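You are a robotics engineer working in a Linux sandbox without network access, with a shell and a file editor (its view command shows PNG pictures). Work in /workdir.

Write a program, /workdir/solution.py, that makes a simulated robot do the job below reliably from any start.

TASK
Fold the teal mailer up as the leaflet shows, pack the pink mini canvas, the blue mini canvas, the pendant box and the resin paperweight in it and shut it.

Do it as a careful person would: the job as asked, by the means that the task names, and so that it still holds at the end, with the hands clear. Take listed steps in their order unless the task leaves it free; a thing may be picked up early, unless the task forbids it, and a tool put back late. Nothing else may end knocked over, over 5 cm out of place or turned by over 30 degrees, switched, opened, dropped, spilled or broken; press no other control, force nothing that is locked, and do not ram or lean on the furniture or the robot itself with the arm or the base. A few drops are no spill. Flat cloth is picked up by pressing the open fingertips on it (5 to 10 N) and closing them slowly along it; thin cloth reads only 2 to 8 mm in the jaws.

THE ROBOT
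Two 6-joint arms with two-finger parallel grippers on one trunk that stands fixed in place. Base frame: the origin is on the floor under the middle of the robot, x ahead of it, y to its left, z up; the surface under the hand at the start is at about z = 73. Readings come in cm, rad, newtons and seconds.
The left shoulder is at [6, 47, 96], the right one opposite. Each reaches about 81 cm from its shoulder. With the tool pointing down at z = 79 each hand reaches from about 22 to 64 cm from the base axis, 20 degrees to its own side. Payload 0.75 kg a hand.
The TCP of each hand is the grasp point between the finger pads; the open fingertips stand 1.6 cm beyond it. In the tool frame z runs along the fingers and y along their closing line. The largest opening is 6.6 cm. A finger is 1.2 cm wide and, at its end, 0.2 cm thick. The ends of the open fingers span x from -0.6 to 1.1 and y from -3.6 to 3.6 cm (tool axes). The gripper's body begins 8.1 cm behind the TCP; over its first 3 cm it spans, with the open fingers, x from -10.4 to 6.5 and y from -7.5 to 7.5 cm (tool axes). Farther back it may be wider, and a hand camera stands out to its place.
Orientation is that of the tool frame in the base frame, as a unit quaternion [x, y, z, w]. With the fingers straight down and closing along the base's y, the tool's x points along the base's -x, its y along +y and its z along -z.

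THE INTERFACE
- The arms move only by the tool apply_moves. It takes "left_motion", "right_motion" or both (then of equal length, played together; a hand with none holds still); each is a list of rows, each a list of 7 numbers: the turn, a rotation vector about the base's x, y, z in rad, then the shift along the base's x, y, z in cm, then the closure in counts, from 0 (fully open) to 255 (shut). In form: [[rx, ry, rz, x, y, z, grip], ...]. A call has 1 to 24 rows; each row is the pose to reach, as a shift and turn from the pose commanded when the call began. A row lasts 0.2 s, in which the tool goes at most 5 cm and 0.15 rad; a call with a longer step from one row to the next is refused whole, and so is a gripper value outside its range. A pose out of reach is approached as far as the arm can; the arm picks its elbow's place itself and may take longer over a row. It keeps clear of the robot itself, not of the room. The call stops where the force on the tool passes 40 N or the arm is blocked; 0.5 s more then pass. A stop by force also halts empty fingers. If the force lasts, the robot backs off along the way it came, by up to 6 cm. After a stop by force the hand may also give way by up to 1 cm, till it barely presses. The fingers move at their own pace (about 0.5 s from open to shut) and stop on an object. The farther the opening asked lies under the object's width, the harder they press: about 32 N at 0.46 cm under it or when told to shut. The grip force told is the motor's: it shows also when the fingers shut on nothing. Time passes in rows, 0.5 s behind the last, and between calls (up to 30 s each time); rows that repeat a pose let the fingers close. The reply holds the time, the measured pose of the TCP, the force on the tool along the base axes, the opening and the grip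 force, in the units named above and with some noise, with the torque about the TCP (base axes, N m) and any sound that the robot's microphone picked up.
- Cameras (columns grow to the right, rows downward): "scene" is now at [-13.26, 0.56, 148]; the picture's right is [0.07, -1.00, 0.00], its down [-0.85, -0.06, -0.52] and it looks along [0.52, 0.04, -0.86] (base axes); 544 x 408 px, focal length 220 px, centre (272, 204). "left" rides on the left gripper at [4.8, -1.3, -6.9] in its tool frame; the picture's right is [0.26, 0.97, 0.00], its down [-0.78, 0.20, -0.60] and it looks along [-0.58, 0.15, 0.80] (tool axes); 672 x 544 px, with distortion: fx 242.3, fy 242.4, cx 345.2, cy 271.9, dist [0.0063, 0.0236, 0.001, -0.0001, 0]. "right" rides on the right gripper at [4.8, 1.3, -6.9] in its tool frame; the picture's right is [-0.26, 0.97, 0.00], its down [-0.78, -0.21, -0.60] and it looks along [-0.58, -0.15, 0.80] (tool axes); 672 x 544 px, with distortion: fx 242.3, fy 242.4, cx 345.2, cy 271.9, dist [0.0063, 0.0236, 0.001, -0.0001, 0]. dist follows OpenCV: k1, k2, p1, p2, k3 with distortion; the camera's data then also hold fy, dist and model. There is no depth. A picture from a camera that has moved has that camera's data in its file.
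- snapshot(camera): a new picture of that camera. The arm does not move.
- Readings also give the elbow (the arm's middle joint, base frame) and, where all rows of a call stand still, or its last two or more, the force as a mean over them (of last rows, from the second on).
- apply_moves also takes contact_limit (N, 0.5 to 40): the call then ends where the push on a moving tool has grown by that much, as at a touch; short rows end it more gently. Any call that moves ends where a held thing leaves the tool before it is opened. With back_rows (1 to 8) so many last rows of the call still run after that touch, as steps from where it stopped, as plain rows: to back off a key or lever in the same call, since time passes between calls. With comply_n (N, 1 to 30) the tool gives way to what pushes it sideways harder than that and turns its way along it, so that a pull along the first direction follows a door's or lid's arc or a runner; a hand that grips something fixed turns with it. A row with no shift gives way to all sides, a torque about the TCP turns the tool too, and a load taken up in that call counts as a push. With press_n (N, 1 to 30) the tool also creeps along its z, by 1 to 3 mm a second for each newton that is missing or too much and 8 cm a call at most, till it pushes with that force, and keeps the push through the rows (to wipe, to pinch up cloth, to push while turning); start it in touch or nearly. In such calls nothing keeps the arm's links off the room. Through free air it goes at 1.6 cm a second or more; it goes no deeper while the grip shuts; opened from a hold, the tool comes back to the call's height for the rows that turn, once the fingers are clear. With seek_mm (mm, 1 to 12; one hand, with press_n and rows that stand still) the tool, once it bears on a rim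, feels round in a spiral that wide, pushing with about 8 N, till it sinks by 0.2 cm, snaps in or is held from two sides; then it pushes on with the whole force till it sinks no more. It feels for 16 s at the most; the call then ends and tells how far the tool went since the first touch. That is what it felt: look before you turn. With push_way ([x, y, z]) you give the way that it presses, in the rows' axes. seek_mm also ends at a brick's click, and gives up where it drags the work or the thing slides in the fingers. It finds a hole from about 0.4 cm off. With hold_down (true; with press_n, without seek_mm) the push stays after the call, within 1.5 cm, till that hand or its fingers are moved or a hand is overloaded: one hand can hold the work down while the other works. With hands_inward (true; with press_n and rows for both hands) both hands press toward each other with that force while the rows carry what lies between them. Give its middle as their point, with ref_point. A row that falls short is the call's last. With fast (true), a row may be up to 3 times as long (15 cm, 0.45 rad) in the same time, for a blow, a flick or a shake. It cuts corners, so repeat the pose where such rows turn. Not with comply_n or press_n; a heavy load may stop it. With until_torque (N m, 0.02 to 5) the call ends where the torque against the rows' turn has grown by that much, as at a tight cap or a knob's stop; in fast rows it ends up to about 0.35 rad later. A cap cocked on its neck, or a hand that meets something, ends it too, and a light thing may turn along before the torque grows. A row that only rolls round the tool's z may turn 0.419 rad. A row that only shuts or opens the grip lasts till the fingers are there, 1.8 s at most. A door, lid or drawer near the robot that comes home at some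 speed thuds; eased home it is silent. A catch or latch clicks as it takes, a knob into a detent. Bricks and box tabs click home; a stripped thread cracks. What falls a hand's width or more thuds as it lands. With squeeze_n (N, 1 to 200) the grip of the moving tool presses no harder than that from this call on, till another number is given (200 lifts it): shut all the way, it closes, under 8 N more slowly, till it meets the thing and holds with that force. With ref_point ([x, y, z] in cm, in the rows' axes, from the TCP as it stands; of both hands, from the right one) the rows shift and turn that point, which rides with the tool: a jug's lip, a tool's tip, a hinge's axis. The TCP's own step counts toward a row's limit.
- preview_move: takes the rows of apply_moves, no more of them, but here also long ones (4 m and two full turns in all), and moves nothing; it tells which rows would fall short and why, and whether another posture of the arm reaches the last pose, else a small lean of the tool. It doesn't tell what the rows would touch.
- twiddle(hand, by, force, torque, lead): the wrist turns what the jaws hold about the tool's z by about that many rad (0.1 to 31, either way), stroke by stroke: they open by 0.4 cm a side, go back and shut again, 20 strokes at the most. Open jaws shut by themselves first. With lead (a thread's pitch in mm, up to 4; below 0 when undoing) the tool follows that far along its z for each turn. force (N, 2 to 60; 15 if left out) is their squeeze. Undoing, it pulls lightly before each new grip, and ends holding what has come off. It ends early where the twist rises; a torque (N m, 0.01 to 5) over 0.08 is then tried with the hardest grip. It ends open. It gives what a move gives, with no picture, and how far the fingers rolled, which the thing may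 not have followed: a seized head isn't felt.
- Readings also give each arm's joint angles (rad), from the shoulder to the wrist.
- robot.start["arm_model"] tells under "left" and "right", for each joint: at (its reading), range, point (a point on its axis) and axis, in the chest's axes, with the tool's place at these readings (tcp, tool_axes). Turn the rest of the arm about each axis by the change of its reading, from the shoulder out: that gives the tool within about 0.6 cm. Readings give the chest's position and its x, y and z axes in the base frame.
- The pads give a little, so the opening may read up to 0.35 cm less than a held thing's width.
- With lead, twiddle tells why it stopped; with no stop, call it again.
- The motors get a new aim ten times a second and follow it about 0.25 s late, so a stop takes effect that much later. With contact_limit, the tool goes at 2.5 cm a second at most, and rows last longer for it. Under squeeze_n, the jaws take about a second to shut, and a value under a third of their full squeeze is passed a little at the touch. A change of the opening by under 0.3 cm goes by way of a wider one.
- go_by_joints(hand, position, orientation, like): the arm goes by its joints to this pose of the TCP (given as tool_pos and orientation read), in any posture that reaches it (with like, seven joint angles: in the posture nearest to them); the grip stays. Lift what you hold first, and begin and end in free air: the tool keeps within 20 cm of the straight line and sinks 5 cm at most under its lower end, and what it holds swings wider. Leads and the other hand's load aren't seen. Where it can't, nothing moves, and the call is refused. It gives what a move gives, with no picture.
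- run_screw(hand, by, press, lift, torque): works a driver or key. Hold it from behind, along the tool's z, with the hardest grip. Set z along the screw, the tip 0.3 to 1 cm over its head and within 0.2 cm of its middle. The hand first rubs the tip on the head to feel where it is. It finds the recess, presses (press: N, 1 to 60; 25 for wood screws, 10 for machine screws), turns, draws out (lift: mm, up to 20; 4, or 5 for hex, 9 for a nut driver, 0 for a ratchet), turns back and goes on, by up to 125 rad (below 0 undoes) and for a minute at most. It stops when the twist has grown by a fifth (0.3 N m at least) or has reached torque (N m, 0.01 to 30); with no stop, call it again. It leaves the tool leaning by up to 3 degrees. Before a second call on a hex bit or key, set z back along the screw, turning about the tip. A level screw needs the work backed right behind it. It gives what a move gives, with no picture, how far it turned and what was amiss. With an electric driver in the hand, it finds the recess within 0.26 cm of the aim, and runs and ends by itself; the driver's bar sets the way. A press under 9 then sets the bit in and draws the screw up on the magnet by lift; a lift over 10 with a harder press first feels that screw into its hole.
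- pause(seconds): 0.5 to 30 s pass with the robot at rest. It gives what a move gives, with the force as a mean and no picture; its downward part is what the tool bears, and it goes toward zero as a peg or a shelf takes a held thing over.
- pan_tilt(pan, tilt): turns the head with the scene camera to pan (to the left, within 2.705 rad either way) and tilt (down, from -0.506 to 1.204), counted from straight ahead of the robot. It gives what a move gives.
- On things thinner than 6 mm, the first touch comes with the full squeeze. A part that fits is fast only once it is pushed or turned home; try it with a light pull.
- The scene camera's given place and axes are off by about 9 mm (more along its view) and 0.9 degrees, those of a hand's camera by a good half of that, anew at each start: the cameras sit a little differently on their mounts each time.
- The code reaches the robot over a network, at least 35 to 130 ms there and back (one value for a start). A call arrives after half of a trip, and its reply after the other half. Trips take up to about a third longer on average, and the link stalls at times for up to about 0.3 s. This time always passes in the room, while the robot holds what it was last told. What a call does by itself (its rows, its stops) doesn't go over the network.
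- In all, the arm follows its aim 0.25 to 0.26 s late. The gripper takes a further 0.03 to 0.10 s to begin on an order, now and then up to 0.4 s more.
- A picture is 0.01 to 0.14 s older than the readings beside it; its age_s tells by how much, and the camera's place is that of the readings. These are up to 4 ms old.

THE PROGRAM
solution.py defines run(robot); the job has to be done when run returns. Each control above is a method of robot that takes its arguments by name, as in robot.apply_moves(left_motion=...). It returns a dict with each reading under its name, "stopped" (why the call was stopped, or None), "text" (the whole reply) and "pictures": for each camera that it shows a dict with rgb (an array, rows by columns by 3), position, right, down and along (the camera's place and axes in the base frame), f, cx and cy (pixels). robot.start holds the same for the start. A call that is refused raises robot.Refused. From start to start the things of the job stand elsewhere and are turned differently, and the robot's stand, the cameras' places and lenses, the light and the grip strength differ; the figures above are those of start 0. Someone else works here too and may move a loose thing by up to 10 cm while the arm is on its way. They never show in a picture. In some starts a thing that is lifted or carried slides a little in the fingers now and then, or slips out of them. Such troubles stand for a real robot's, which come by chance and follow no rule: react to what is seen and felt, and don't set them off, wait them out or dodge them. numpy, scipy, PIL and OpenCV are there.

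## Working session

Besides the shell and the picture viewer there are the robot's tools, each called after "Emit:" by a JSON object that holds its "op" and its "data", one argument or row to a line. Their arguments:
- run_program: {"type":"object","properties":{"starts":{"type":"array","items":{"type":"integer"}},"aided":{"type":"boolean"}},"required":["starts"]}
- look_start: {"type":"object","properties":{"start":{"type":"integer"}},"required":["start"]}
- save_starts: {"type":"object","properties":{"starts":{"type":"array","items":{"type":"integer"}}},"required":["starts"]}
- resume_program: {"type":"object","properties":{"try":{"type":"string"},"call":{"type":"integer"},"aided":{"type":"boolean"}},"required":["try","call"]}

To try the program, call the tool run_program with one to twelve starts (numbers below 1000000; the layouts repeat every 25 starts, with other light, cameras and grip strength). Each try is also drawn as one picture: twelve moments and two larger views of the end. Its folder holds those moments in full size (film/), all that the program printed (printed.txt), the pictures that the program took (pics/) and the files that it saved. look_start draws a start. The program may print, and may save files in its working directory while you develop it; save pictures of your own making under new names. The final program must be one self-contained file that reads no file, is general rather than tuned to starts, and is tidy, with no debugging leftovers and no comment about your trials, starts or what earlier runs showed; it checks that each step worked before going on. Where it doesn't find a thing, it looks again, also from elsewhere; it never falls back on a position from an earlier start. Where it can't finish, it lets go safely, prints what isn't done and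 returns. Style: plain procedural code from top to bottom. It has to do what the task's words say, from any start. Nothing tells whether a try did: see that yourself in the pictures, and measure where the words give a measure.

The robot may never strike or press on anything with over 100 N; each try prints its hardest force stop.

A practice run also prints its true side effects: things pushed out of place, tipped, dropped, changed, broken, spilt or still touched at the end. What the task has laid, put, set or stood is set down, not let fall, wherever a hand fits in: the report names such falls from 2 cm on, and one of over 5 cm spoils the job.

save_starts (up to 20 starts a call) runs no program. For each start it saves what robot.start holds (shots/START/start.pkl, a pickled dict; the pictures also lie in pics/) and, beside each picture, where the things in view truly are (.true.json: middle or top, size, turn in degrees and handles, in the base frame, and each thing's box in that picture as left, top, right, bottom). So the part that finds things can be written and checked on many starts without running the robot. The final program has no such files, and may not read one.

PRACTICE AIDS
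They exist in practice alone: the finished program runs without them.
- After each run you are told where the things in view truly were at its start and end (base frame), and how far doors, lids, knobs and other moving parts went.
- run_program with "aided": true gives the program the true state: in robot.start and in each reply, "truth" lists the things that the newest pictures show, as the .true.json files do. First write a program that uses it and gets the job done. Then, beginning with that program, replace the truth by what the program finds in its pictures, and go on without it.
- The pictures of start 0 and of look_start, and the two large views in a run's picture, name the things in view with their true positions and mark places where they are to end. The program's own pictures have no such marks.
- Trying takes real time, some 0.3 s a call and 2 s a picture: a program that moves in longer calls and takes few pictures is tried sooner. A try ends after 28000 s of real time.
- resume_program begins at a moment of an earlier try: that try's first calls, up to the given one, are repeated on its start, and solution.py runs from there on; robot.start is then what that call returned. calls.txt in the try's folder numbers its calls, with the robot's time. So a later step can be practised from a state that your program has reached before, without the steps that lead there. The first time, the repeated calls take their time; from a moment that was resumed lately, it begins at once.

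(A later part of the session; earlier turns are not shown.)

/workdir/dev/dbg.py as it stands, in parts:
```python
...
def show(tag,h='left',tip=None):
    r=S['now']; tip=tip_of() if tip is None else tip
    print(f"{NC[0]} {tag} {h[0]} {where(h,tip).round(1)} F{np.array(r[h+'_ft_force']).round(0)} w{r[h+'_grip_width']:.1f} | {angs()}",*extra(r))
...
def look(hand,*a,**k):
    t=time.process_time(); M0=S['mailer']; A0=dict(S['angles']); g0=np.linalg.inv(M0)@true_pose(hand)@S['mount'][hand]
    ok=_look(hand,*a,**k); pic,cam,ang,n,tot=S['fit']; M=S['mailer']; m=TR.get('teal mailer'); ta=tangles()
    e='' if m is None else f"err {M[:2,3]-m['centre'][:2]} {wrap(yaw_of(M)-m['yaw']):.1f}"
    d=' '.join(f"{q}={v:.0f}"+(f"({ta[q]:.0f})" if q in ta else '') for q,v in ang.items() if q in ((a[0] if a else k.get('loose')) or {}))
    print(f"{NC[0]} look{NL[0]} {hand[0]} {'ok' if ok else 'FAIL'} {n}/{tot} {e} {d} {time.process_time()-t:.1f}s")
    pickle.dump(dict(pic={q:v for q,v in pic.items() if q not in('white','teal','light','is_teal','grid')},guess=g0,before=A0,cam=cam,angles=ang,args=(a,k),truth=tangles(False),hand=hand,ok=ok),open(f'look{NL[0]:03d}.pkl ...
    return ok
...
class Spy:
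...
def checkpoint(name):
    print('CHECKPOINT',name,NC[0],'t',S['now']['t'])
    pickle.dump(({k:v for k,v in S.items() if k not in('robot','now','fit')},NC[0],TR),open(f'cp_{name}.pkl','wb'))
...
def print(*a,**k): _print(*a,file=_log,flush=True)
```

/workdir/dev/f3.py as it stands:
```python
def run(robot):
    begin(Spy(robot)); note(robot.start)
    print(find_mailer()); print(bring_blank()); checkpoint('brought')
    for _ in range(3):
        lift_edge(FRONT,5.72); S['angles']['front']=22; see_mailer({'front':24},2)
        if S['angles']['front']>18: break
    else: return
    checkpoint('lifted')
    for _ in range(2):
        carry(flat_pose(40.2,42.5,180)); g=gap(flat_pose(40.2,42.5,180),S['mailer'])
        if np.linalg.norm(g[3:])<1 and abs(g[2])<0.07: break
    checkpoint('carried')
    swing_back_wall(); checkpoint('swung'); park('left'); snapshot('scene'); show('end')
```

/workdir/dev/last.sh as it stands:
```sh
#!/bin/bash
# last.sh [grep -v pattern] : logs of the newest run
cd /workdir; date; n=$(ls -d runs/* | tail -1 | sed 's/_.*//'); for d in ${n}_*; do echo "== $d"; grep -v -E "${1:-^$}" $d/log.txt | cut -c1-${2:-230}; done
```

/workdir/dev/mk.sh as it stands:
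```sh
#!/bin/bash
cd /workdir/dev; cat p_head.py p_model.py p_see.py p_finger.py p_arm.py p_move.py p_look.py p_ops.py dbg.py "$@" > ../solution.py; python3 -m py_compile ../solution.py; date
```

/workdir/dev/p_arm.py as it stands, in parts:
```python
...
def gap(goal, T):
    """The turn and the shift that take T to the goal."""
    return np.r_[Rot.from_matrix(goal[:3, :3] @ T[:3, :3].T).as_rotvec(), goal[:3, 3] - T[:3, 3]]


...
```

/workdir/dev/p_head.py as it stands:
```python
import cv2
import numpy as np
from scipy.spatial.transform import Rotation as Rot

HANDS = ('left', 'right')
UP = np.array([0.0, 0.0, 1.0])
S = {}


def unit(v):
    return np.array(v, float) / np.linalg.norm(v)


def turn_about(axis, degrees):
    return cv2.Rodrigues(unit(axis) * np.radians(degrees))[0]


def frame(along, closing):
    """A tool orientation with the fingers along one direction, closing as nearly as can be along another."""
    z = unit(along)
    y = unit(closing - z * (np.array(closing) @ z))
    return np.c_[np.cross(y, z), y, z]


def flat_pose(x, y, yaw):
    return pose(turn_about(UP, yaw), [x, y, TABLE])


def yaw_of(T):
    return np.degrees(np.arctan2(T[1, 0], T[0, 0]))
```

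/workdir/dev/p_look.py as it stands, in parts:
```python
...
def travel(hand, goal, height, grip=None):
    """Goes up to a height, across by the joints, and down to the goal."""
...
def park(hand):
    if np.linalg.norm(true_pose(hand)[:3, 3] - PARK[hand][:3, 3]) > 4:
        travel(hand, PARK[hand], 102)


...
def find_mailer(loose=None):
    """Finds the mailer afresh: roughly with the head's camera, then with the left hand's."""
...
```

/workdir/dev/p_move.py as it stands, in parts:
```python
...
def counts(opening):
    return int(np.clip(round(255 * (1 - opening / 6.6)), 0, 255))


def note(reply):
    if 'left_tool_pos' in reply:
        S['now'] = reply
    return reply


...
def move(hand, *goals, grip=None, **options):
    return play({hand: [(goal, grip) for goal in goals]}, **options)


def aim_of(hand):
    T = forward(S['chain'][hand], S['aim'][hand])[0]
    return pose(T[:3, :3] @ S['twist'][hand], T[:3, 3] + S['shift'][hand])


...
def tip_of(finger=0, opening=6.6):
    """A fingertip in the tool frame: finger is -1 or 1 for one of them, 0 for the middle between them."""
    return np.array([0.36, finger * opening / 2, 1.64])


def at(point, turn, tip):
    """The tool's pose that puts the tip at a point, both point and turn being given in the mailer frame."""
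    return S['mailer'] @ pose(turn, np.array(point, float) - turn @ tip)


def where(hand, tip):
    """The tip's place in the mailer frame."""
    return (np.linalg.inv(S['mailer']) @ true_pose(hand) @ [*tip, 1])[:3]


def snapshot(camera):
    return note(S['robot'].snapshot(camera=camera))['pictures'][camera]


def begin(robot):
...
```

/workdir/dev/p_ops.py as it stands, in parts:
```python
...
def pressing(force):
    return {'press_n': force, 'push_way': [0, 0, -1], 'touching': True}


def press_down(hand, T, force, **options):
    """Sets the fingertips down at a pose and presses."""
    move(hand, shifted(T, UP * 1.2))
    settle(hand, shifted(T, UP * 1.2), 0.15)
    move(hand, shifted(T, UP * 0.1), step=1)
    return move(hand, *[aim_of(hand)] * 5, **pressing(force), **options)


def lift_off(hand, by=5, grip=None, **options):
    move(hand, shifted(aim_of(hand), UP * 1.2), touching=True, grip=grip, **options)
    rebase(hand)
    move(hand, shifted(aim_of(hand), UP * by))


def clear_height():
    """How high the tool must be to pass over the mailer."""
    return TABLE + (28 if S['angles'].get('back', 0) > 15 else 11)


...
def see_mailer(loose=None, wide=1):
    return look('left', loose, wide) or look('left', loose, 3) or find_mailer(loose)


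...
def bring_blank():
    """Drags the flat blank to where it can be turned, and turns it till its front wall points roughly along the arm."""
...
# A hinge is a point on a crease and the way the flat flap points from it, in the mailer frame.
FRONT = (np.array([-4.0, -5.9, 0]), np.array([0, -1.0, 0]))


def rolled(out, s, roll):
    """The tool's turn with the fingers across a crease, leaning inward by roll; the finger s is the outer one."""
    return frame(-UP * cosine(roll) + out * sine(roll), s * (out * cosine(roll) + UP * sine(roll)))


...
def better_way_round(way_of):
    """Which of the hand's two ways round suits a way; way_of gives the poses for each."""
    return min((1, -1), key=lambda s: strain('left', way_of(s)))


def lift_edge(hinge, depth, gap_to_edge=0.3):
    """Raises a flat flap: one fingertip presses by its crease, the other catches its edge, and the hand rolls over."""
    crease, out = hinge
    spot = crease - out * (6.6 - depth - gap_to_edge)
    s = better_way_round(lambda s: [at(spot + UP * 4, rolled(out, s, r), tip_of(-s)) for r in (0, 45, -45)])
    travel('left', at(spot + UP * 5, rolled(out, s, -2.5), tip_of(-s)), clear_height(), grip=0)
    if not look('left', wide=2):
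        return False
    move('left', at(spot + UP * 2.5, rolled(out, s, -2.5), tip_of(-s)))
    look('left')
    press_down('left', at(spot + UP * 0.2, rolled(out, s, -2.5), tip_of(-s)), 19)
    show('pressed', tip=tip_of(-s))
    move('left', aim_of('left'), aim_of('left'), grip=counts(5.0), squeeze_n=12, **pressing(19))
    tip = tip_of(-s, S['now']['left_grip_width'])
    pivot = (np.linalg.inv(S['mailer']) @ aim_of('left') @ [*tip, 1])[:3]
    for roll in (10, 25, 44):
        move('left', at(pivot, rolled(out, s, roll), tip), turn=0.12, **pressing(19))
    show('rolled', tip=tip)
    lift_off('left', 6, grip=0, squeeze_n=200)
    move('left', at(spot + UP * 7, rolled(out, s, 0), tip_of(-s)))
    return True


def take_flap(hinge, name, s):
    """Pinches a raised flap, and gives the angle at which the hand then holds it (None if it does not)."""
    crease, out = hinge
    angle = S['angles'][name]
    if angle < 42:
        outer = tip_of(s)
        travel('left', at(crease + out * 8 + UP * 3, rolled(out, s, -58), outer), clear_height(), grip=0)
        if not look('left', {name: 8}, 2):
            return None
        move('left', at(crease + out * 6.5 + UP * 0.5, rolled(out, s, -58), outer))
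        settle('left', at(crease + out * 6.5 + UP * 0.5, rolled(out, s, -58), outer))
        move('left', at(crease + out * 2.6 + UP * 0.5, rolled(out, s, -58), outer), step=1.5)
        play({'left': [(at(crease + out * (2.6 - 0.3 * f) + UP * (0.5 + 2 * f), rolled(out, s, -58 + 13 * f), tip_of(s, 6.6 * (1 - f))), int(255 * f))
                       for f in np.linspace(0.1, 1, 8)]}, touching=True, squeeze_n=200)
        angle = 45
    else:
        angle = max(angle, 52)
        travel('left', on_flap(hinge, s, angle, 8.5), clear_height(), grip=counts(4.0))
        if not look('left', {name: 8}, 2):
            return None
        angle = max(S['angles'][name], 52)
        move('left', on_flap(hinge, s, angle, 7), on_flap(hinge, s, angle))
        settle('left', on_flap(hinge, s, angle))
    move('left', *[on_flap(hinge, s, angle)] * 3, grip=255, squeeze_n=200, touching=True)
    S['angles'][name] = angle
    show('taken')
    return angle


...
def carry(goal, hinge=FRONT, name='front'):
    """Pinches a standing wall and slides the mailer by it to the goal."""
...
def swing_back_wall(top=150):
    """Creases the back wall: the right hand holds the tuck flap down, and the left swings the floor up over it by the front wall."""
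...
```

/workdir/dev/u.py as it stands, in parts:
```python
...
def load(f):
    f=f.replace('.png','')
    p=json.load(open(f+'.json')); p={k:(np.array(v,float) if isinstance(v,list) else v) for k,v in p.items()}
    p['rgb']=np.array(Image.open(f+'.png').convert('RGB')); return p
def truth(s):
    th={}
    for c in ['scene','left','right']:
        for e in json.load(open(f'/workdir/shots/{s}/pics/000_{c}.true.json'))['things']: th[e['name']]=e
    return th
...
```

```bash
cd /workdir/dev
python3 - <<'E'
s=open('p_ops.py').read()
a=s.index("def lift_edge("); b=s.index("def take_flap(")
s=s[:a]+'''def lift_edge(hinge, name, depth):
    """Raises a flat flap: one fingertip presses behind its crease, the other catches its edge, and the hand rolls over.
    Gives the roll up to which the edge was held."""
    crease, out = hinge
    spot = crease - out * min(6.35 - depth, 1.45)
    s = better_way_round(lambda s: [at(spot + UP * 4, rolled(out, s, r), tip_of(-s)) for r in (0, 42, -50)])
    if np.linalg.norm(where('left', tip_of(-s)) - spot) > 9:
        travel('left', at(spot + UP * 6, rolled(out, s, -2.6), tip_of(-s)), clear_height(), grip=0)
    move('left', at(spot + UP * 4, rolled(out, s, -2.6), tip_of(-s)), grip=0)
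    if not (look('left', {name: 8}, 2) or look('left', {name: 20}, 3)):
        find_mailer({name: 20})
        return 0
    move('left', at(spot + UP * 2, rolled(out, s, -2.6), tip_of(-s)))
    held = 0
    if press_down('left', at(spot + UP * 0.2, rolled(out, s, -2.6), tip_of(-s)), 13, led=False):
        move('left', aim_of('left'), aim_of('left'), grip=counts(depth - 0.7), squeeze_n=11, led=False, **pressing(13))
        tip = tip_of(-s, S['now']['left_grip_width'])
        pivot = (np.linalg.inv(S['mailer']) @ aim_of('left') @ [*tip, 1])[:3]
        for roll in (2, 4.5, 7, 10, 14, 19, 26, 34, 42):
            pivot[2] = (np.linalg.inv(S['mailer']) @ aim_of('left') @ [*tip, 1])[2]
            move('left', at(pivot - out * 0.06 * (roll + 2.6), rolled(out, s, roll), tip), turn=0.06, led=False, **pressing(13))
            if S['now']['left_grip_force'] < 3:
                break
            held = roll
    show('rolled %s' % held)
    S['angles'][name] = max(S['angles'].get(name, 0), 0.68 * held - 7)
    lift_off('left', 4, grip=0, squeeze_n=200)
    move('left', at(spot + UP * 7, rolled(out, s, 0), tip_of(-s)))
    return held


def raise_flap(hinge, name, depth):
    """Lifts a flap's edge, a little more with each try, till a finger fits under it."""
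    for _ in range(10):
        if lift_edge(hinge, name, depth) >= 26 and see_mailer({name: 14}, 3) and S['angles'][name] > 11:
            return True
    return False


'''+s[b:]
s=s.replace("FRONT = (np.array([-4.0, -5.9, 0]), np.array([0, -1.0, 0]))","FRONT = (np.array([-4.0, -5.9, 0]), np.array([0, -1.0, 0]))\nNOTCH = (np.array([0, -5.9, 0]), FRONT[1])")
open('p_ops.py','w').write(s)
open('f3.py','w').write('''def run(robot):
    begin(Spy(robot)); note(robot.start)
    print(find_mailer()); print(bring_blank()); checkpoint('brought')
    if not raise_flap(NOTCH,'front',4.9): return
    checkpoint('lifted')
    for _ in range(2):
        carry(flat_pose(40.2,42.5,180)); g=gap(flat_pose(40.2,42.5,180),S['mailer'])
        if np.linalg.norm(g[3:])<1 and abs(g[2])<0.07: break
    checkpoint('carried')
    swing_back_wall(); checkpoint('swung'); park('left'); snapshot('scene'); show('end')
''')
E
./mk.sh f3.py
```

```text
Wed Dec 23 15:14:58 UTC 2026
```

Emit:
{"op": "run_program", "data": {
  "starts": [14,21],
  "aided": true
}}

```text
start 14: the program ran to its end; ended at 157 s after 106 calls; force stops 0; side effects: order board was pushed out of place; picture: runs/029_start14/film.png
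truly, at the start (base frame, cm): teal mailer middle [38.6, 31.0, 73.1], turned -27.0 degrees; pink mini canvas middle [28.1, -7.0, 74.9], turned -15.0 degrees; teal mailer inside top [38.8, 31.3, 73.3], turned -27.0 degrees; blue mini canvas middle [36.0, -9.1, 74.9], turned -22.0 degrees; pendant box middle [31.6, 3.4, 75.0], turned -25.0 degrees; resin paperweight middle [39.5, 1.3, 75.0], turned -19.0 degrees; order board middle [33.8, -2.6, 73.5], turned -19.0 degrees; teal mailer left outer wall middle [27.3, 36.8, 73.1], turned to -0.0 degrees (shut 90.0, open 0.0); teal mailer back wall middle [42.6, 38.8, 73.1], turned to -0.0 degrees (shut 90.0, open 0.0); teal mailer front wall middle [34.6, 23.2, 73.1], turned to 0.0 degrees (shut 90.0, open 0.0); teal mailer left wall top middle [24.4, 38.3, 73.1], turned to -0.0 degrees (shut 90.0, open 0.0); teal mailer left back ear middle [31.8, 44.2, 73.1], turned to 0.0 degrees (shut 90.0, open 0.0); teal mailer left front ear middle [23.9, 28.8, 73.1], turned to -0.0 degrees (shut 90.0, open 0.0); teal mailer left inner wall middle [21.6, 39.7, 73.1], turned to 0.0 degrees (shut 90.0, open 0.0); teal mailer right outer wall middle [50.0, 25.2, 73.1], turned to -0.0 degrees (shut 90.0, open 0.0); teal mailer lid middle [46.6, 46.5, 73.1], turned to -0.0 degrees (shut 90.0, open 0.0)
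truly, at the end (base frame, cm): teal mailer middle [41.2, 41.6, 73.2], turned -177.0 degrees; pink mini canvas middle [26.3, -23.4, 74.9], turned -12.0 degrees; teal mailer inside top [41.2, 41.2, 73.3], turned -177.0 degrees; blue mini canvas middle [34.3, -25.1, 74.9], turned -18.0 degrees; pendant box middle [29.3, -12.9, 75.0], turned -22.0 degrees; resin paperweight middle [37.3, -14.5, 75.0], turned -15.0 degrees; teal mailer tuck flap middle [42.3, 16.0, 75.0], turned to 1.2 degrees (shut 90.0, open 0.0); order board middle [31.8, -18.9, 73.5], turned -15.0 degrees; teal mailer lid middle [41.9, 24.2, 73.9], turned to 7.5 degrees (shut 90.0, open 0.0); teal mailer right lid wing middle [31.1, 23.6, 73.9], turned to 0.8 degrees (shut 90.0, open 0.0); teal mailer left lid wing middle [52.8, 24.5, 73.9], turned to 0.4 degrees (shut 90.0, open 0.0); teal mailer right front ear middle [28.8, 47.8, 75.8], turned to -1.2 degrees (shut 90.0, open 0.0); teal mailer front wall middle [40.9, 48.3, 75.9], turned to 72.2 degrees (shut 90.0, open 0.0); teal mailer back wall middle [41.6, 32.8, 73.1], turned to 0.1 degrees (shut 90.0, open 0.0); teal mailer right outer wall middle [28.4, 41.0, 73.2], turned to 0.0 degrees (shut 90.0, open 0.0); teal mailer right back ear middle [29.5, 32.4, 73.2], turned to 1.2 degrees (shut 90.0, open 0.0)
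truly, parts that move: teal mailer left outer wall turns from 90 (shut) to 0 (open) degrees: -0 at the start, -0 to 0.7 on the way, 0.4 at the end; teal mailer back wall turns from 90 (shut) to 0 (open) degrees: -0 at the start, -0.2 to 12.1 on the way, 0.1 at the end; teal mailer front wall turns from 90 (shut) to 0 (open) degrees: 0 at the start, 0 to 138.4 on the way, 72.2 at the end; teal mailer left wall top turns from 90 (shut) to 0 (open) degrees: -0 at the start, -0 to -0 on the way, -0 at the end; teal mailer left back ear turns from 90 (shut) to 0 (open) degrees: 0 at the start, 0 to 0.6 on the way, 0.6 at the end; teal mailer left front ear turns from 90 (shut) to 0 (open) degrees: -0 at the start, -3.4 to -0 on the way, -1.2 at the end; teal mailer left inner wall turns from 90 (shut) to 0 (open) degrees: 0 at the start, 0 to 0 on the way, -0 at the end; teal mailer right outer wall turns from 90 (shut) to 0 (open) degrees: -0 at the start, -0 to 1.9 on the way, 0 at the end

start 21: the program crashed; ended at 193 s after 145 calls; force stops 2, the hardest at 40 N; side effects: mailer front is still touched; picture: runs/029_start21/film.png
truly, at the start (base frame, cm): teal mailer middle [37.3, 27.9, 73.1], turned -140.0 degrees; pink mini canvas middle [31.6, -11.1, 74.9], turned -97.0 degrees; teal mailer inside top [37.5, 27.6, 73.3], turned -140.0 degrees; blue mini canvas middle [30.6, -19.2, 74.9], turned -104.0 degrees; pendant box middle [42.4, -13.2, 75.0], turned -107.0 degrees; resin paperweight middle [41.4, -21.3, 75.0], turned -101.0 degrees; order board middle [36.8, -16.2, 73.5], turned -101.0 degrees; teal mailer right back ear middle [33.6, 13.5, 73.1], turned to 0.0 degrees (shut 90.0, open 0.0); teal mailer right outer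 wall middle [27.5, 19.7, 73.1], turned to -0.0 degrees (shut 90.0, open 0.0); teal mailer right wall top middle [25.1, 17.6, 73.1], turned to 0.0 degrees (shut 90.0, open 0.0); teal mailer right lid wing middle [40.3, 7.5, 73.1], turned to 0.0 degrees (shut 90.0, open 0.0); teal mailer right inner wall middle [22.6, 15.6, 73.1], turned to 0.0 degrees (shut 90.0, open 0.0); teal mailer back wall middle [43.0, 21.2, 73.1], turned to -0.0 degrees (shut 90.0, open 0.0); teal mailer lid middle [48.5, 14.6, 73.1], turned to -0.0 degrees (shut 90.0, open 0.0); teal mailer right front ear middle [22.4, 26.8, 73.1], turned to -0.0 degrees (shut 90.0, open 0.0); teal mailer front wall middle [31.6, 34.6, 73.1], turned to 0.0 degrees (shut 90.0, open 0.0)
truly, at the end (base frame, cm): teal mailer middle [48.5, 21.3, 79.0], turned -166.0 degrees; pink mini canvas middle [31.6, -11.1, 74.9], turned -97.0 degrees; teal mailer inside top [48.7, 20.9, 79.0], turned -166.0 degrees; blue mini canvas middle [30.6, -19.2, 74.9], turned -104.0 degrees; pendant box middle [42.4, -13.2, 75.0], turned -107.0 degrees; resin paperweight middle [41.4, -21.3, 75.0], turned -101.0 degrees; teal mailer front wall middle [47.7, 24.9, 83.1], turned to 112.3 degrees (shut 90.0, open 0.0); teal mailer left outer wall middle [60.9, 24.5, 78.9], turned to 0.3 degrees (shut 90.0, open 0.0); teal mailer back wall middle [50.6, 13.1, 76.5], turned to 7.0 degrees (shut 90.0, open 0.0); teal mailer left wall top middle [64.0, 25.3, 78.8], turned to -0.8 degrees (shut 90.0, open 0.0); teal mailer right front ear middle [35.9, 21.9, 83.1], turned to 0.0 degrees (shut 90.0, open 0.0); teal mailer left back ear middle [62.3, 16.3, 76.4], turned to 0.6 degrees (shut 90.0, open 0.0); teal mailer left inner wall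 middle [67.1, 26.1, 78.7], turned to -1.0 degrees (shut 90.0, open 0.0); teal mailer right outer wall middle [36.2, 18.1, 79.2], turned to 0.5 degrees (shut 90.0, open 0.0); teal mailer right wall top middle [33.1, 17.3, 79.2], turned to -0.1 degrees (shut 90.0, open 0.0); teal mailer right back ear middle [38.9, 10.2, 76.7], turned to 1.2 degrees (shut 90.0, open 0.0)
truly, parts that move: teal mailer right back ear turns from 90 (shut) to 0 (open) degrees: 0 at the start, 0 to 1.2 on the way, 1.2 at the end; teal mailer right outer wall turns from 90 (shut) to 0 (open) degrees: -0 at the start, -0 to 0.9 on the way, 0.5 at the end; teal mailer right wall top turns from 90 (shut) to 0 (open) degrees: 0 at the start, -0.1 to 0 on the way, -0.1 at the end; teal mailer right lid wing turns from 90 (shut) to 0 (open) degrees: 0 at the start, 0 to 1.2 on the way, 1.2 at the end; teal mailer right inner wall turns from 90 (shut) to 0 (open) degrees: 0 at the start, -0.1 to 0 on the way, -0.1 at the end; teal mailer back wall turns from 90 (shut) to 0 (open) degrees: -0 at the start, -0.1 to 8.3 on the way, 7 at the end; teal mailer lid turns from 90 (shut) to 0 (open) degrees: -0 at the start, -0 to 6.1 on the way, 5.3 at the end; teal mailer right front ear turns from 90 (shut) to 0 (open) degrees: -0 at the start, -0 to -0 on the way, 0 at the end
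Traceback (most recent call last):
  File "solution.py", line 1012, in run
    swing_back_wall(); checkpoint('swung'); park('left'); snapshot('scene'); show('end')
    ~~~~~~~~~~~~~~~^^
  File "solution.py", line 950, in swing_back_wall
    look('left', {'front': 8, 'back': 20, 'lid': 20}, 3)
    ~~~~^^^^^^^^^^^^^^^^^^^^^^^^^^^^^^^^^^^^^^^^^^^^^^^^
  File "solution.py", line 983, in look
    ok=_look(hand,*a,**k); pic,cam,ang,n,tot=S['fit']; M=S['mailer']; m=TR.get('teal mailer'); ta=tangles()
  File "solution.py", line 628, in look
    cam, angles, matched, total = fit_hand_view(pic, guess, S['angles'], loose or {}, wide)
                                  ~~~~~~~~~~~~~^^^^^^^^^^^^^^^^^^^^^^^^^^^^^^^^^^^^^^^^^^^^
  File "solution.py", line 324, in fit_hand_view
    options = [a for a in angles.get(name, 0.0) + np.arange(-doubt, doubt + 1, 6.0) if a > -6] + [tried[name]]
                                                                                                  ~~~~~^^^^^^
KeyError: 'lid'
```

```bash
cd /workdir; dev/last.sh '^$' 200
```

```text
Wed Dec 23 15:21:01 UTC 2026
== runs/029_start14
5 look0 l ok 276/359 err [0.14 0.05] -0.0  0.1s
6 look1 l ok 276/359 err [0.15 0.01] -0.5  0.1s
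True
True
CHECKPOINT brought 6 t 9.6
9 look2 l ok 122/208 err [ 0.09 -0.36] -1.1 front=0(0) 0.1s
  STOP stopped in row 3 (left hand): the held thing left the tool; the commanded pose is now the measured one
24 rolled 26 l [ 0.5 -6.3  1. ] F[6. 1. 5.] w4.2 | [40.1, 31.8, 73.2] y-26 t0 front=8 stopped in row 3 (left hand): the held thing left the tool; the commanded pose is now the 
28 look3 l ok 146/213 err [ 0.08 -0.27] -1.0 front=8(8) 0.2s
30 look4 l ok 124/210 err [ 0.1  -0.34] -1.1 front=8(8) 0.1s
44 rolled 42 l [ 0.5 -5.7  1.5] F[-13.  -4.  18.] w4.5 | [42.4, 33.8, 73.1] y-24 t0 front=53
48 look5 l ok 128/197 err [ 0.09 -0.3 ] -0.9 front=23(23) 0.1s
CHECKPOINT lifted 48 t 63.0
50 look6 l ok 253/316 err [ 0.54 -1.14] -1.6 front=22(23) 0.1s
54 taken l [-4.  -8.1  2.5] F[ 0. -5.  4.] w0.3 | [42.9, 35.3, 73.2] y-24 t0 front=41
57 look7 l ok 78/217 err [ 0.25 -0.5 ] -2.3 front=82(84) 0.1s
61 carried l [-3.6 -6.4  3.8] F[-0.  1. 27.] w0.3 | [40.8, 41.8, 73.1] y-177 t0 front=77
65 look8 l ok 166/326 err [-1.03  0.8 ] -1.8 front=62(42) 0.2s
CHECKPOINT carried 65 t 94.2
67 look9 r ok 145/157 err [-1.03  0.8 ] -1.8  0.1s
69 look10 r ok 260/340 err [-1.03  0.8 ] -1.8  0.1s
74 anchor (51, 1) r [-1.  24.5  7.4] F[-3. -4.  2.] w6.6 | [41.3, 41.3, 73.2] y-178 t0 front=42 right hand out of reach, approached as far as the arm can: row 3 (row 3: joint 2 at its en
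77 look11 l ok 177/230 err [-1.21  0.11] -2.6 front=42(42) 0.1s
81 taken l [-3.3 -8.   3.1] F[ 2.  1. -7.] w0.2 | [41.9, 41.5, 73.4] y-177 t1 front=52
84 swing 28 l [-3.4 -6.3  9.3] F[13.  3. -5.] w0.2 | [41.5, 40.7, 77.8] y-177 t12 back=2 front=59 lid=2
86 swing 56 l [-3.7 -2.  14.1] F[ 1.  4. -6.] w0.2 | [41.2, 37.8, 81.1] y-178 t24 back=5 front=65 lid=6
88 swing 84 l [-3.7  4.3 15.8] F[-10.   9.   0.] w0.2 | [40.7, 33.0, 82.1] y-179 t31 back=9 front=74 lid=9 tuck=3
90 swing 112 l [-3.8 11.  14.8] F[-11.  14.   0.] w0.2 | [40.5, 27.6, 81.2] y-180 t35 back=12 front=87 lid=13 tuck=4
95 top l [-3.7 17.6  8.8] F[-12.  20.   6.] w0.2 | [40.5, 21.6, 76.9] y178 t23 back=9 front=120 lid=14
97 down l [-3.1 -7.8  3.2] F[-11.  -3.   5.] w0.2 | [42.0, 41.4, 73.5] y-175 t2 front=55 outerR=2
98 look12 l FAIL 20/163 err [-1.91  0.01] -5.6 front=59(55) back=59(-0) lid=-2 0.2s
100 front l [-3.4 -4.   2.9] F[-8.  6.  9.] w0.3 | [40.1, 42.5, 73.2] y-178 t0 fearL=-3 fearR=-3 front=138
104 look13 l ok 90/175 err [-0.83  0.06] -3.2 front=72(72) back=61(0) lid=-2 0.2s
CHECKPOINT swung 104 t 153.6
106 end l [  9.9 -20.4  29.7] F[11.  5.  5.] w4.0 | [41.2, 41.6, 73.2] y-177 t0 front=72 lid=8
== runs/029_start21
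5 look0 l ok 250/348 err [-0.01  0.38] 2.9  0.1s
6 look1 l ok 254/349 err [-0.03  0.17] 0.8  0.1s
True
8 look2 l ok 144/209 err [-0.04  0.2 ] 1.1  0.1s
  STOP stopped in row 5 (left hand): the force on the tool passed its limit at 40 N (the readings are from after the 
14 dragged l [-3.1 -4.7  0.4] F[-9.  3.  2.] w6.6 | [36.7, 33.6, 73.2] y-141 t0  stopped in row 5 (left hand): the force on the tool passed its limit at 40 N (the readings
21 look3 l ok 252/350 err [-0.07  0.05] 1.2  0.1s
22 look4 l ok 248/349 err [-0.12  0.06] 1.1  0.1s
24 look5 l ok 145/208 err [-0.16  0.12] 1.1  0.1s
29 dragged l [-5.5 -8.2  0.3] F[ 7. -9. 12.] w6.5 | [35.7, 42.5, 73.1] y-141 t0 
36 look6 l ok 257/351 err [-0.   -0.05] 1.0  0.1s
37 look7 l ok 254/351 err [ 0.01 -0.04] 1.1  0.1s
39 look8 l ok 95/150 err [ 0.09 -0.01] 1.0  0.1s
45 dragged l [-16.4   2.5   0.3] F[-14.   1.  11.] w6.6 | [40.7, 43.7, 73.2] y-170 t0 
52 look9 l ok 212/280 err [-0.07  0.02] 0.5  0.1s
53 look10 l ok 208/280 err [-0.04  0.01] 0.6  0.1s
True
CHECKPOINT brought 53 t 74.8
56 look11 l ok 122/176 err [0.07 0.06] 0.9 front=-0(0) 0.1s
  STOP stopped in row 3 (left hand): the held thing left the tool; the commanded pose is now the measured one
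69 rolled 26 l [-0.6 -6.1  1.3] F[ 6. -4.  5.] w4.4 | [41.9, 41.6, 73.2] y-168 t0 front=7 stopped in row 3 (left hand): the held thing left the tool; the commanded pose is now the 
73 look12 l ok 113/176 err [0.07 0.09] 0.9 front=6(7) 0.2s
75 look13 l ok 116/174 err [0.05 0.14] 0.8 front=6(7) 0.1s
89 rolled 42 l [-0.6 -5.5  1.9] F[-12.  12.  20.] w4.6 | [43.5, 39.2, 73.1] y-166 t0 front=53
  STOP stopped in row 1 (left hand): the force on the tool passed its limit at 40 N (the readings are from after the 
93 look14 l ok 109/173 err [0.04 0.08] 0.6 front=22(22) 0.1s
CHECKPOINT lifted 93 t 123.2
95 look15 l ok 168/219 err [0.83 0.22] 1.3 front=22(22) 0.1s
99 taken l [-4.  -8.1  2.6] F[ 0. -0.  4.] w0.2 | [43.4, 39.2, 73.6] y-164 t3 back=3 front=40
102 look16 l FAIL 30/157 err [0.83 0.02] 2.3 front=82(81) 0.1s
107 look17 l ok 151/212 err [ 0.62 -0.01] 1.7 front=52(52) 0.1s
109 taken l [-4.2 -7.9  2.6] F[ 4.  3. -0.] w0.2 | [43.5, 39.4, 73.2] y-166 t0 front=52
112 look18 l FAIL 30/154 err [ 0.02 -0.01] 1.7 front=83(83) 0.1s
CHECKPOINT carried 115 t 156.7
117 look19 r ok 243/263 err [0.52 0.19] 1.7  0.1s
119 look20 r FAIL 73/250 err [0.52 0.19] 1.7  0.1s
124 anchor (60, 1) r [ 1.1 27.1 13.8] F[15. 18.  2.] w6.6 | [43.2, 39.2, 73.2] y-166 t0 front=54
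126 look21 l ok 139/220 err [0.61 0.01] 1.4 front=54(54) 0.1s
128 taken l [-3.  -7.7  2.6] F[-8. -5.  5.] w0.2 | [43.3, 39.0, 73.2] y-166 t0 front=53
131 swing 28 l [-3.3 -6.1  9. ] F[-2.  0. -8.] w0.2 | [44.0, 38.6, 77.9] y-166 t12 back=2 front=58 lid=2
133 swing 56 l [-3.3 -1.5 13.3] F[-14.   3.  -1.] w0.2 | [45.3, 35.4, 81.1] y-165 t23 back=5 front=64 lid=4 outerL=-8 topL=-3
135 swing 84 l [-3.3  4.9 15.2] F[-14.   6.  -2.] w0.2 | [46.8, 30.2, 82.7] y-165 t28 back=6 front=75 lid=5 outerL=-8 topL=-3
137 swing 112 l [-3.5 11.5 13.9] F[-18.  13.   1.] w0.2 | [48.5, 24.6, 81.8] y-165 t27 back=7 front=92 lid=6 outerL=-6 topL=-3
142 top l [-3.3 15.5 11.9] F[-10.   7.   4.] w0.2 | [49.0, 21.1, 80.5] y-167 t25 back=8 front=105 innerL=-2 outerL=-3 topL=-3 left hand out of reach, approached as far as the arm can: row 6 (row 6: jo
144 down l [-2.9 14.9  9.8] F[ 6. -3.  2.] w0.2 | [48.5, 21.3, 79.0] y-166 t19 back=7 front=112 left hand out of reach, approached as far as the arm can: row 1 (row 1: joint 2 at its end
```

```bash
cd /workdir; sed -n 66,76p runs/029_start14/calls.txt | cut -c1-330; sed -n 116,125p runs/029_start21/calls.txt | cut -c1-330; python3 - <<'E'
import pickle
s=pickle.load(open('shots/14/start.pkl','rb'))
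print(s['arm_model']['right']['range'], s['arm_model']['right']['at'])
E
```

```text
66 99.0 s apply_moves
67 99.1 s snapshot
68 100.5 s apply_moves
69 100.6 s snapshot
70 102.5 s apply_moves
71 103.5 s apply_moves
72 104.7 s apply_moves
73 107.4 s apply_moves
74 108.6 s apply_moves
75 114.0 s apply_moves
76 116.0 s apply_moves
116 162.1 s apply_moves
117 162.1 s snapshot
118 163.0 s apply_moves
119 163.1 s snapshot
120 164.6 s apply_moves
121 166.4 s apply_moves
122 168.1 s apply_moves
123 172.1 s apply_moves
124 173.7 s apply_moves
125 175.0 s apply_moves
[[-3.05433, 3.05433], [-1.81514, 1.22173], [0.0, 0.0], [0.03491, 3.10669], [-3.05433, 3.05433], [-1.8326, 2.19911], [-3.05433, 3.05433]] [0.95749, 0.53948, 0.0, 1.00775, -0.00035, 1.60745, 0.95539]
```

View /workdir/runs/029_start14/film.png

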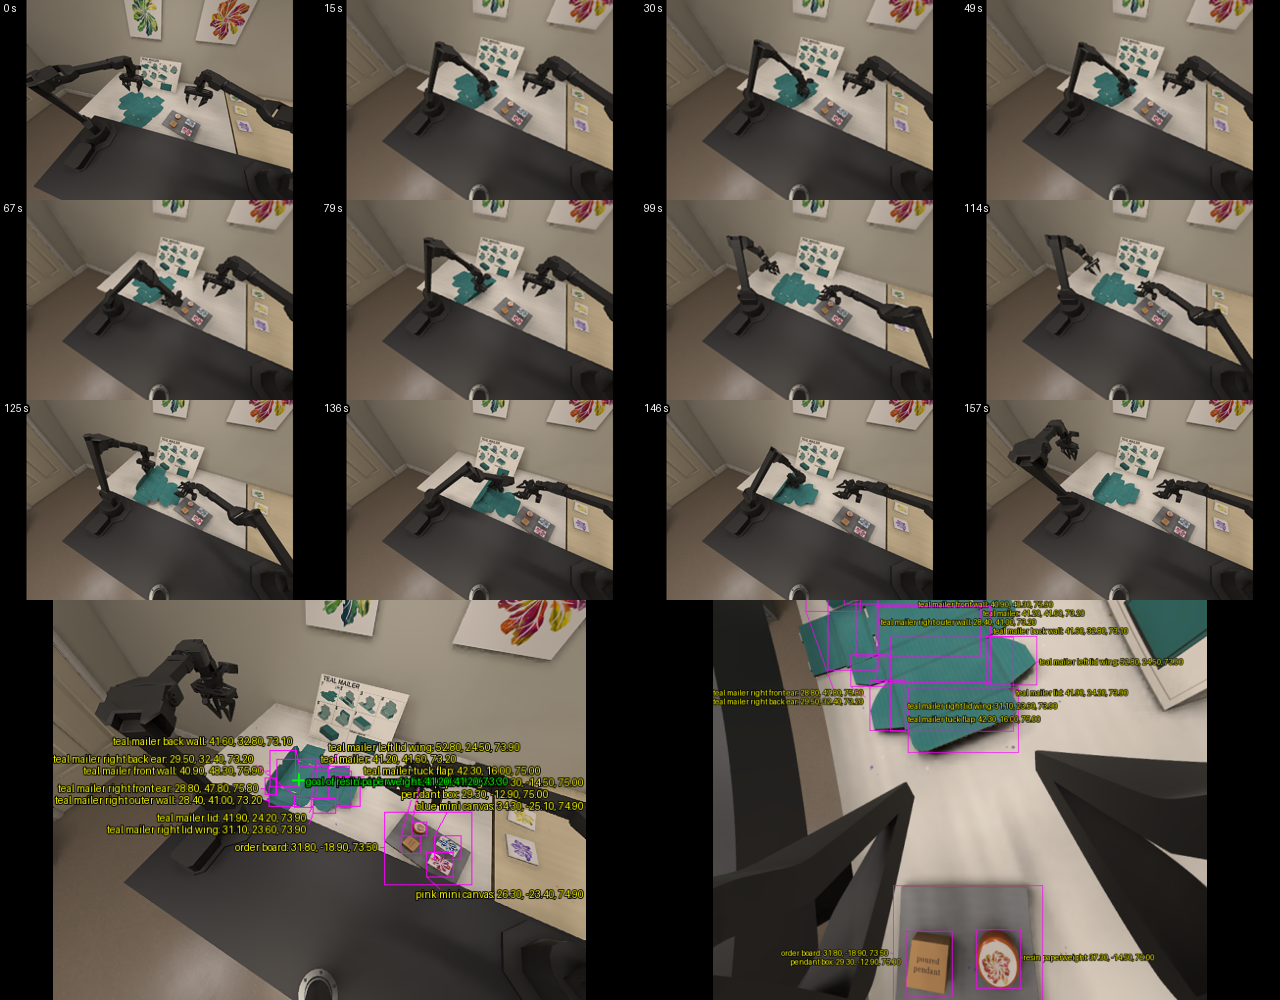

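```bash
cd /workdir/dev; cat u.py; python3 - <<'E'
import json,numpy as np,glob
import matplotlib
E
python3 - <<'E'
import json,numpy as np,glob,cv2
img=np.full((900,1000,3),255,np.uint8)
def px(p): return (int(500-p[1]*9+100),int(850-p[0]*9))
for s in range(25):
    T={}
    for f in glob.glob(f'/workdir/shots/{s}/pics/*.true.json'):
        d=json.load(open(f)); d=d if isinstance(d,list) else d.get('things',d)
        for e in d: T[e['name']]=e
    b=T['order board']; c=np.array(b['centre'][:2]); a=np.radians(b['yaw']); R=np.array([[np.cos(a),-np.sin(a)],[np.sin(a),np.cos(a)]]); sz=np.array(b['size'][:2])/2
    P=np.array([c+R@(sz*[i,j]) for i,j in((1,1),(1,-1),(-1,-1),(-1,1))]); k=P[:,1].argmax()
    l=T.get('mailer leaflet')
    print(s,'top corner',P[k].round(0),'yaw',round(b['yaw']),'leaflet',l and (l['centre'][:2],round(l['yaw'])))
    cv2.polylines(img,[np.array([px(p) for p in P])],True,(0,0,0),1); cv2.putText(img,str(s),px(P[k]),0,0.5,(0,0,255))
for r in (60,65,70): cv2.circle(img,px((6,-47)),r*9,(0,160,0))
for r in (30,45,60): cv2.circle(img,px((6,47)),r*9,(200,0,0))
cv2.imwrite('m.png',img)
E
```

```text
import json,pickle,numpy as np,cv2,glob
from PIL import Image
from scipy.spatial.transform import Rotation as Rot
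np.set_printoptions(precision=2,suppress=True,linewidth=200)
def load(f):
    f=f.replace('.png','')
    p=json.load(open(f+'.json')); p={k:(np.array(v,float) if isinstance(v,list) else v) for k,v in p.items()}
    p['rgb']=np.array(Image.open(f+'.png').convert('RGB')); return p
def truth(s):
    th={}
    for c in ['scene','left','right']:
        for e in json.load(open(f'/workdir/shots/{s}/pics/000_{c}.true.json'))['things']: th[e['name']]=e
    return th
def proj(p,X):
    R=np.array([p['right'],p['down'],p['along']]); c=(np.asarray(X,float)-p['position'])@R.T
    z=np.maximum(c[...,2],1e-3); x=c[...,0]/z; y=c[...,1]/z
    if 'dist' in p:
        k1,k2,p1,p2,k3=p['dist']; r=np.minimum(x*x+y*y,9); g=1+k1*r+k2*r*r+k3*r**3
        x,y=x*g+2*p1*x*y+p2*(r+2*x*x),y*g+p1*(r+2*y*y)+2*p2*x*y
    return np.stack([p['f']*x+p['cx'],p.get('fy',p['f'])*y+p['cy']],-1)
def rect(p,x0,x1,y0,y1,res,z=73.0):
    xs=np.arange(x1,x0,-1/res); ys=np.arange(y1,y0,-1/res)
    X,Y=np.meshgrid(xs,ys,indexing='ij'); uv=proj(p,np.stack([X,Y,0*X+z],-1)).astype(np.float32)
    return cv2.remap(p['rgb'],uv[...,0],uv[...,1],cv2.INTER_LINEAR)
0 top corner [ 47. -10.] yaw 134 leaflet None
1 top corner [42. -9.] yaw 75 leaflet None
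2 top corner [ 46. -11.] yaw -48 leaflet None
3 top corner [54.  6.] yaw -37 leaflet None
4 top corner [38. -3.] yaw -165 leaflet None
5 top corner [63. -5.] yaw 93 leaflet None
6 top corner [ 47. -10.] yaw 122 leaflet NoneTraceback (most recent call last):
  File "<stdin>", line 2, in <module>
ModuleNotFoundError: No module named 'matplotlib'
Traceback (most recent call last):
  File "<stdin>", line 9, in <module>
KeyError: 'order board'
```

```bash
cd /workdir/dev; python3 - <<'E'
import json,numpy as np,glob,cv2
from u import *
img=np.full((760,1100,3),255,np.uint8)
def px(p): return (int(600-p[1]*9),int(760-p[0]*9))
for s in range(25):
    T=truth(s)
    b=T.get('order board')
    if b is None: print(s,'no board',[ (k,v['centre']) for k,v in T.items() if 'mailer' not in k][:2]); continue
    c=np.array(b['centre'][:2]); a=np.radians(b['yaw']); R=np.array([[np.cos(a),-np.sin(a)],[np.sin(a),np.cos(a)]]); sz=np.array(b['size'][:2])/2
    P=np.array([c+R@(sz*[i,j]) for i,j in((1,1),(1,-1),(-1,-1),(-1,1))]); k=P[:,1].argmax()
    print(s,P[k].round(0),end='; ')
    cv2.polylines(img,[np.array([px(p) for p in P])],True,(0,0,0),1); cv2.putText(img,str(s),px(P[k]),0,0.5,(0,0,255))
for r in (60,65,70): cv2.circle(img,px((6,-47)),r*9,(0,160,0))
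for r in (30,45,60): cv2.circle(img,px((6,47)),r*9,(200,0,0))
cv2.imwrite('m.png',img)
E
```

```text
0 [ 47. -10.]; 1 [42. -9.]; 2 [ 46. -11.]; 3 [54.  6.]; 4 [38. -3.]; 5 [63. -5.]; 6 [ 47. -10.]; 7 no board [('pink mini canvas', [43.3, 4.4, 74.9]), ('blue mini canvas', [43.3, -3.8, 74.9])]
8 no board [('pink mini canvas', [56.1, -27.2, 74.9]), ('blue mini canvas', [54.6, -19.1, 74.9])]
9 [49.  4.]; 10 no board [('pink mini canvas', [39.3, -6.4, 74.9]), ('blue mini canvas', [42.8, -13.8, 74.9])]
11 [ 36. -11.]; 12 no board [('pink mini canvas', [47.3, -5.0, 74.9]), ('blue mini canvas', [46.3, -13.1, 74.9])]
13 [50. -9.]; 14 [30. 12.]; 15 [39.  8.]; 16 [38.  8.]; 17 [56. -7.]; 18 [46. -2.]; 19 no board [('pink mini canvas', [39.0, -10.0, 74.9]), ('blue mini canvas', [43.3, -17.0, 74.9])]
20 no board [('pink mini canvas', [50.8, -12.8, 74.9]), ('blue mini canvas', [43.1, -9.9, 74.9])]
21 [26. -5.]; 22 no board [('pink mini canvas', [51.6, -6.5, 74.9]), ('blue mini canvas', [43.4, -7.2, 74.9])]
23 no board [('pink mini canvas', [44.0, -10.1, 74.9]), ('blue mini canvas', [47.9, -17.4, 74.9])]
24 [49. -7.]; 
```

View /workdir/dev/m.png

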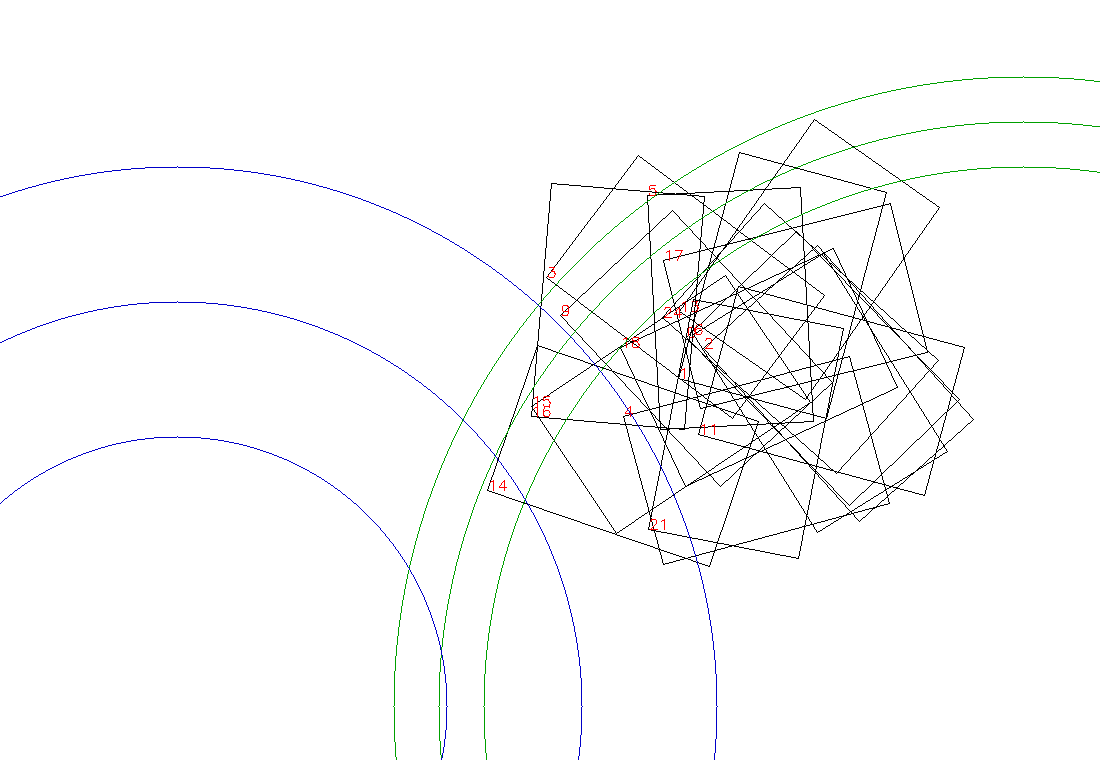

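```bash
cd /workdir/dev
cat v.py; cat p_finger.py
```

```text
from u import *
exec(open('/workdir/dev/p_head.py').read())
exec(open('/workdir/dev/p_model.py').read())
exec(open('/workdir/dev/p_see.py').read())
def draw(pic,cam,ang,sc=1.0,allp=False):
    im=cv2.resize(pic['rgb'],None,fx=sc,fy=sc,interpolation=cv2.INTER_CUBIC)
    rim,uv,n=outline_in(pic,cam,ang); off,f=find_edges(channels(pic),uv,n,3)
    if allp:
        sh=fold(ang); P,al,face=rim_points(sh,cam[:3,3],RIM)
        for u in project(pic,cam,P): 
            if abs(u).max()<2000: cv2.circle(im,tuple(((u+.5)*sc).astype(int)),1,(80,80,255),-1)
    for u,o,ok in zip(uv,off,f): cv2.circle(im,tuple(((u+.5)*sc).astype(int)),1,(255,255,0) if ok and abs(o)<1.3 else (255,0,0),-1)
    return im
def mpose(c,yaw): return pose(Rot.from_euler('z',yaw,degrees=True).as_matrix(),[c[0],c[1],73.0])
def tile(ims,cols,f='/workdir/dev/m.png'):
    w=max(i.shape[1] for i in ims);h=max(i.shape[0] for i in ims); W=np.zeros((h*((len(ims)+cols-1)//cols),w*cols,3),np.uint8)
    for k,i in enumerate(ims): W[k//cols*h:k//cols*h+i.shape[0],k%cols*w:k%cols*w+i.shape[1]]=i
    Image.fromarray(W).save(f)
exec(open('/workdir/dev/p_finger.py').read())
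exec(open('/workdir/dev/p_arm.py').read())
def scat(x,y,c=None,title='',size=(320,300),line=False):
    im=np.full((size[1],size[0],3),255,np.uint8); x=np.array(x,float); y=np.array(y,float)
    def rng(a): lo,hi=min(a.min(),0),max(a.max(),0); m=(hi-lo)*.08+1e-6; return lo-m,hi+m
    (x0,x1),(y0,y1)=rng(x),rng(y); P=lambda a,b:(int((a-x0)/(x1-x0)*size[0]),int((y1-b)/(y1-y0)*size[1]))
    cv2.line(im,P(x0,0),P(x1,0),(160,160,160)); cv2.line(im,P(0,y0),P(0,y1),(160,160,160))
    for i in range(len(x)):
        col={-1:(0,0,255),0:(0,160,0),1:(255,0,0)}[0 if c is None else int(c[i])]; cv2.circle(im,P(x[i],y[i]),2,col,-1)
        if line and i: cv2.line(im,P(x[i-1],y[i-1]),P(x[i],y[i]),(200,200,200))
    cv2.putText(im,f'{title} x[{x.min():.2f},{x.max():.2f}] y[{y.min():.2f},{y.max():.2f}]',(2,12),0,0.42,(0,0,0)); im[:,-1]=0; im[-1]=0
    return im
# ---------------------------------------------------------------- where the hand camera sits on the hand
# Two straight edges of a shut finger in the tool frame (a point at the tip, and the slopes dx/dz and dy/dz) and the tip's own edge.
FINGER = [0.844, 0.195, 1.64, -0.208, -0.416, -0.127, -0.007, 0.35, -0.095]


def finger_edges(opening, shape=FINGER):
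    """Short pieces (start, end) along the fingers' outlines, each with a point inside the finger."""
    x1, y1, z1, dx1, dy1, x0, y0, dx0, dy0 = shape
    pieces = []
    for s in (-1, 1):
        def at(x, y, z):
            return [x, s * (opening / 2 + y), z]
        for d in np.linspace(0.35, 4.0, 16):
            inside = at(0.25, 0.1 * d, z1 - d)
            pieces.append([at(x1 - dx1 * e, y1 - dy1 * e, z1 - e) for e in (d, d + 0.1)] + [inside])
            pieces.append([at(x0 - dx0 * e, y0 - dy0 * e, z1 - e) for e in (d, d + 0.1)] + [inside])
        for f in np.linspace(0.25, 0.7, 8):
            pieces.append([at(x0 + (x1 - x0) * e, 0.0, z1) for e in (f, f + 0.05)] + [at(0.25, 0.2, z1 - 1)])
    return np.array(pieces)


def finger_steps(pic, mount, pieces, reach):
    """Where the dark fingers end along the normals of the pieces: pixels, normals, and whether it is clear there."""
    a, b, inside = project(pic, mount, pieces).transpose(1, 0, 2)
    normal = (b - a)[:, ::-1] * (1, -1) / np.linalg.norm(b - a, axis=1)[:, None]
    normal *= np.sign(np.sum(normal * (a - inside), 1))[:, None]
    offs = np.arange(-reach - 3, reach + 4.0)
    top = sample(channels(pic)['white'].max(2), a[:, None] + offs[None, :, None] * normal[:, None])
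    mid = np.arange(3, len(offs) - 3)
    rise = np.zeros_like(top)
    rise[:, 1:-1] = top[:, 2:] - top[:, :-2]
    good = ((rise[:, mid] >= rise[:, mid - 1]) & (rise[:, mid] > rise[:, mid + 1]) & (top[:, mid - 3] < 0.33)
            & (top[:, mid + 3] > 1.7 * top[:, mid - 3]) & (top[:, mid + 3] > 0.33) & (rise[:, mid] > 0.06))
    best = mid[np.argmin(np.where(good, np.abs(offs[mid]), 1e3), 1)]
    p, q, r = (rise[np.arange(len(a)), best + i] for i in (-1, 0, 1))
    off = offs[best] + np.clip(0.5 * (p - r) / np.minimum(p - 2 * q + r, -1e-6), -0.5, 0.5)
    return a + off[:, None] * normal, normal, good.any(1)


def fit_mount(pic, mount, opening):
    """The camera's true pose in the tool frame, from the open fingers' outlines; and the share of them that matched."""
    pieces = finger_edges(opening)
    doubt = np.array([0.01, 0.01, 0.01, 0.4, 0.4, 0.4])
    v = np.zeros(6)
    for reach in (45, 30, 20, 12, 6, 4, 3):
        goal, normal, found = finger_steps(pic, mount @ nudge(v * doubt), pieces, reach)

        def miss(u):
            return np.sum((project(pic, mount @ nudge(u * doubt), pieces[:, 0]) - goal) * normal, 1)[found]

        for _ in range(4):
            e = miss(v)
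            J = np.array([(miss(v + 1e-3 * d) - e) / 1e-3 for d in np.eye(6)]).T
            width = max(0.6, reach / 4)
            w = 0.5 / width ** 2 / (1 + (e / width) ** 2)
            v = v - np.linalg.solve(J.T @ (J * w[:, None]) + np.eye(6), J.T @ (w * e) + v)
    return mount @ nudge(v * doubt), np.sum(np.abs(miss(v)) < 1.2) / len(pieces)


def nominal_mount(hand):
    s = 1 if hand == 'left' else -1
    along, right = np.array([-0.577, 0.153 * s, 0.802]), np.array([0.256 * s, 0.967, 0.0])
    return camera_of({'right': right, 'down': np.cross(along, right), 'along': along, 'position': [4.8, -1.28 * s, -6.93]})
```

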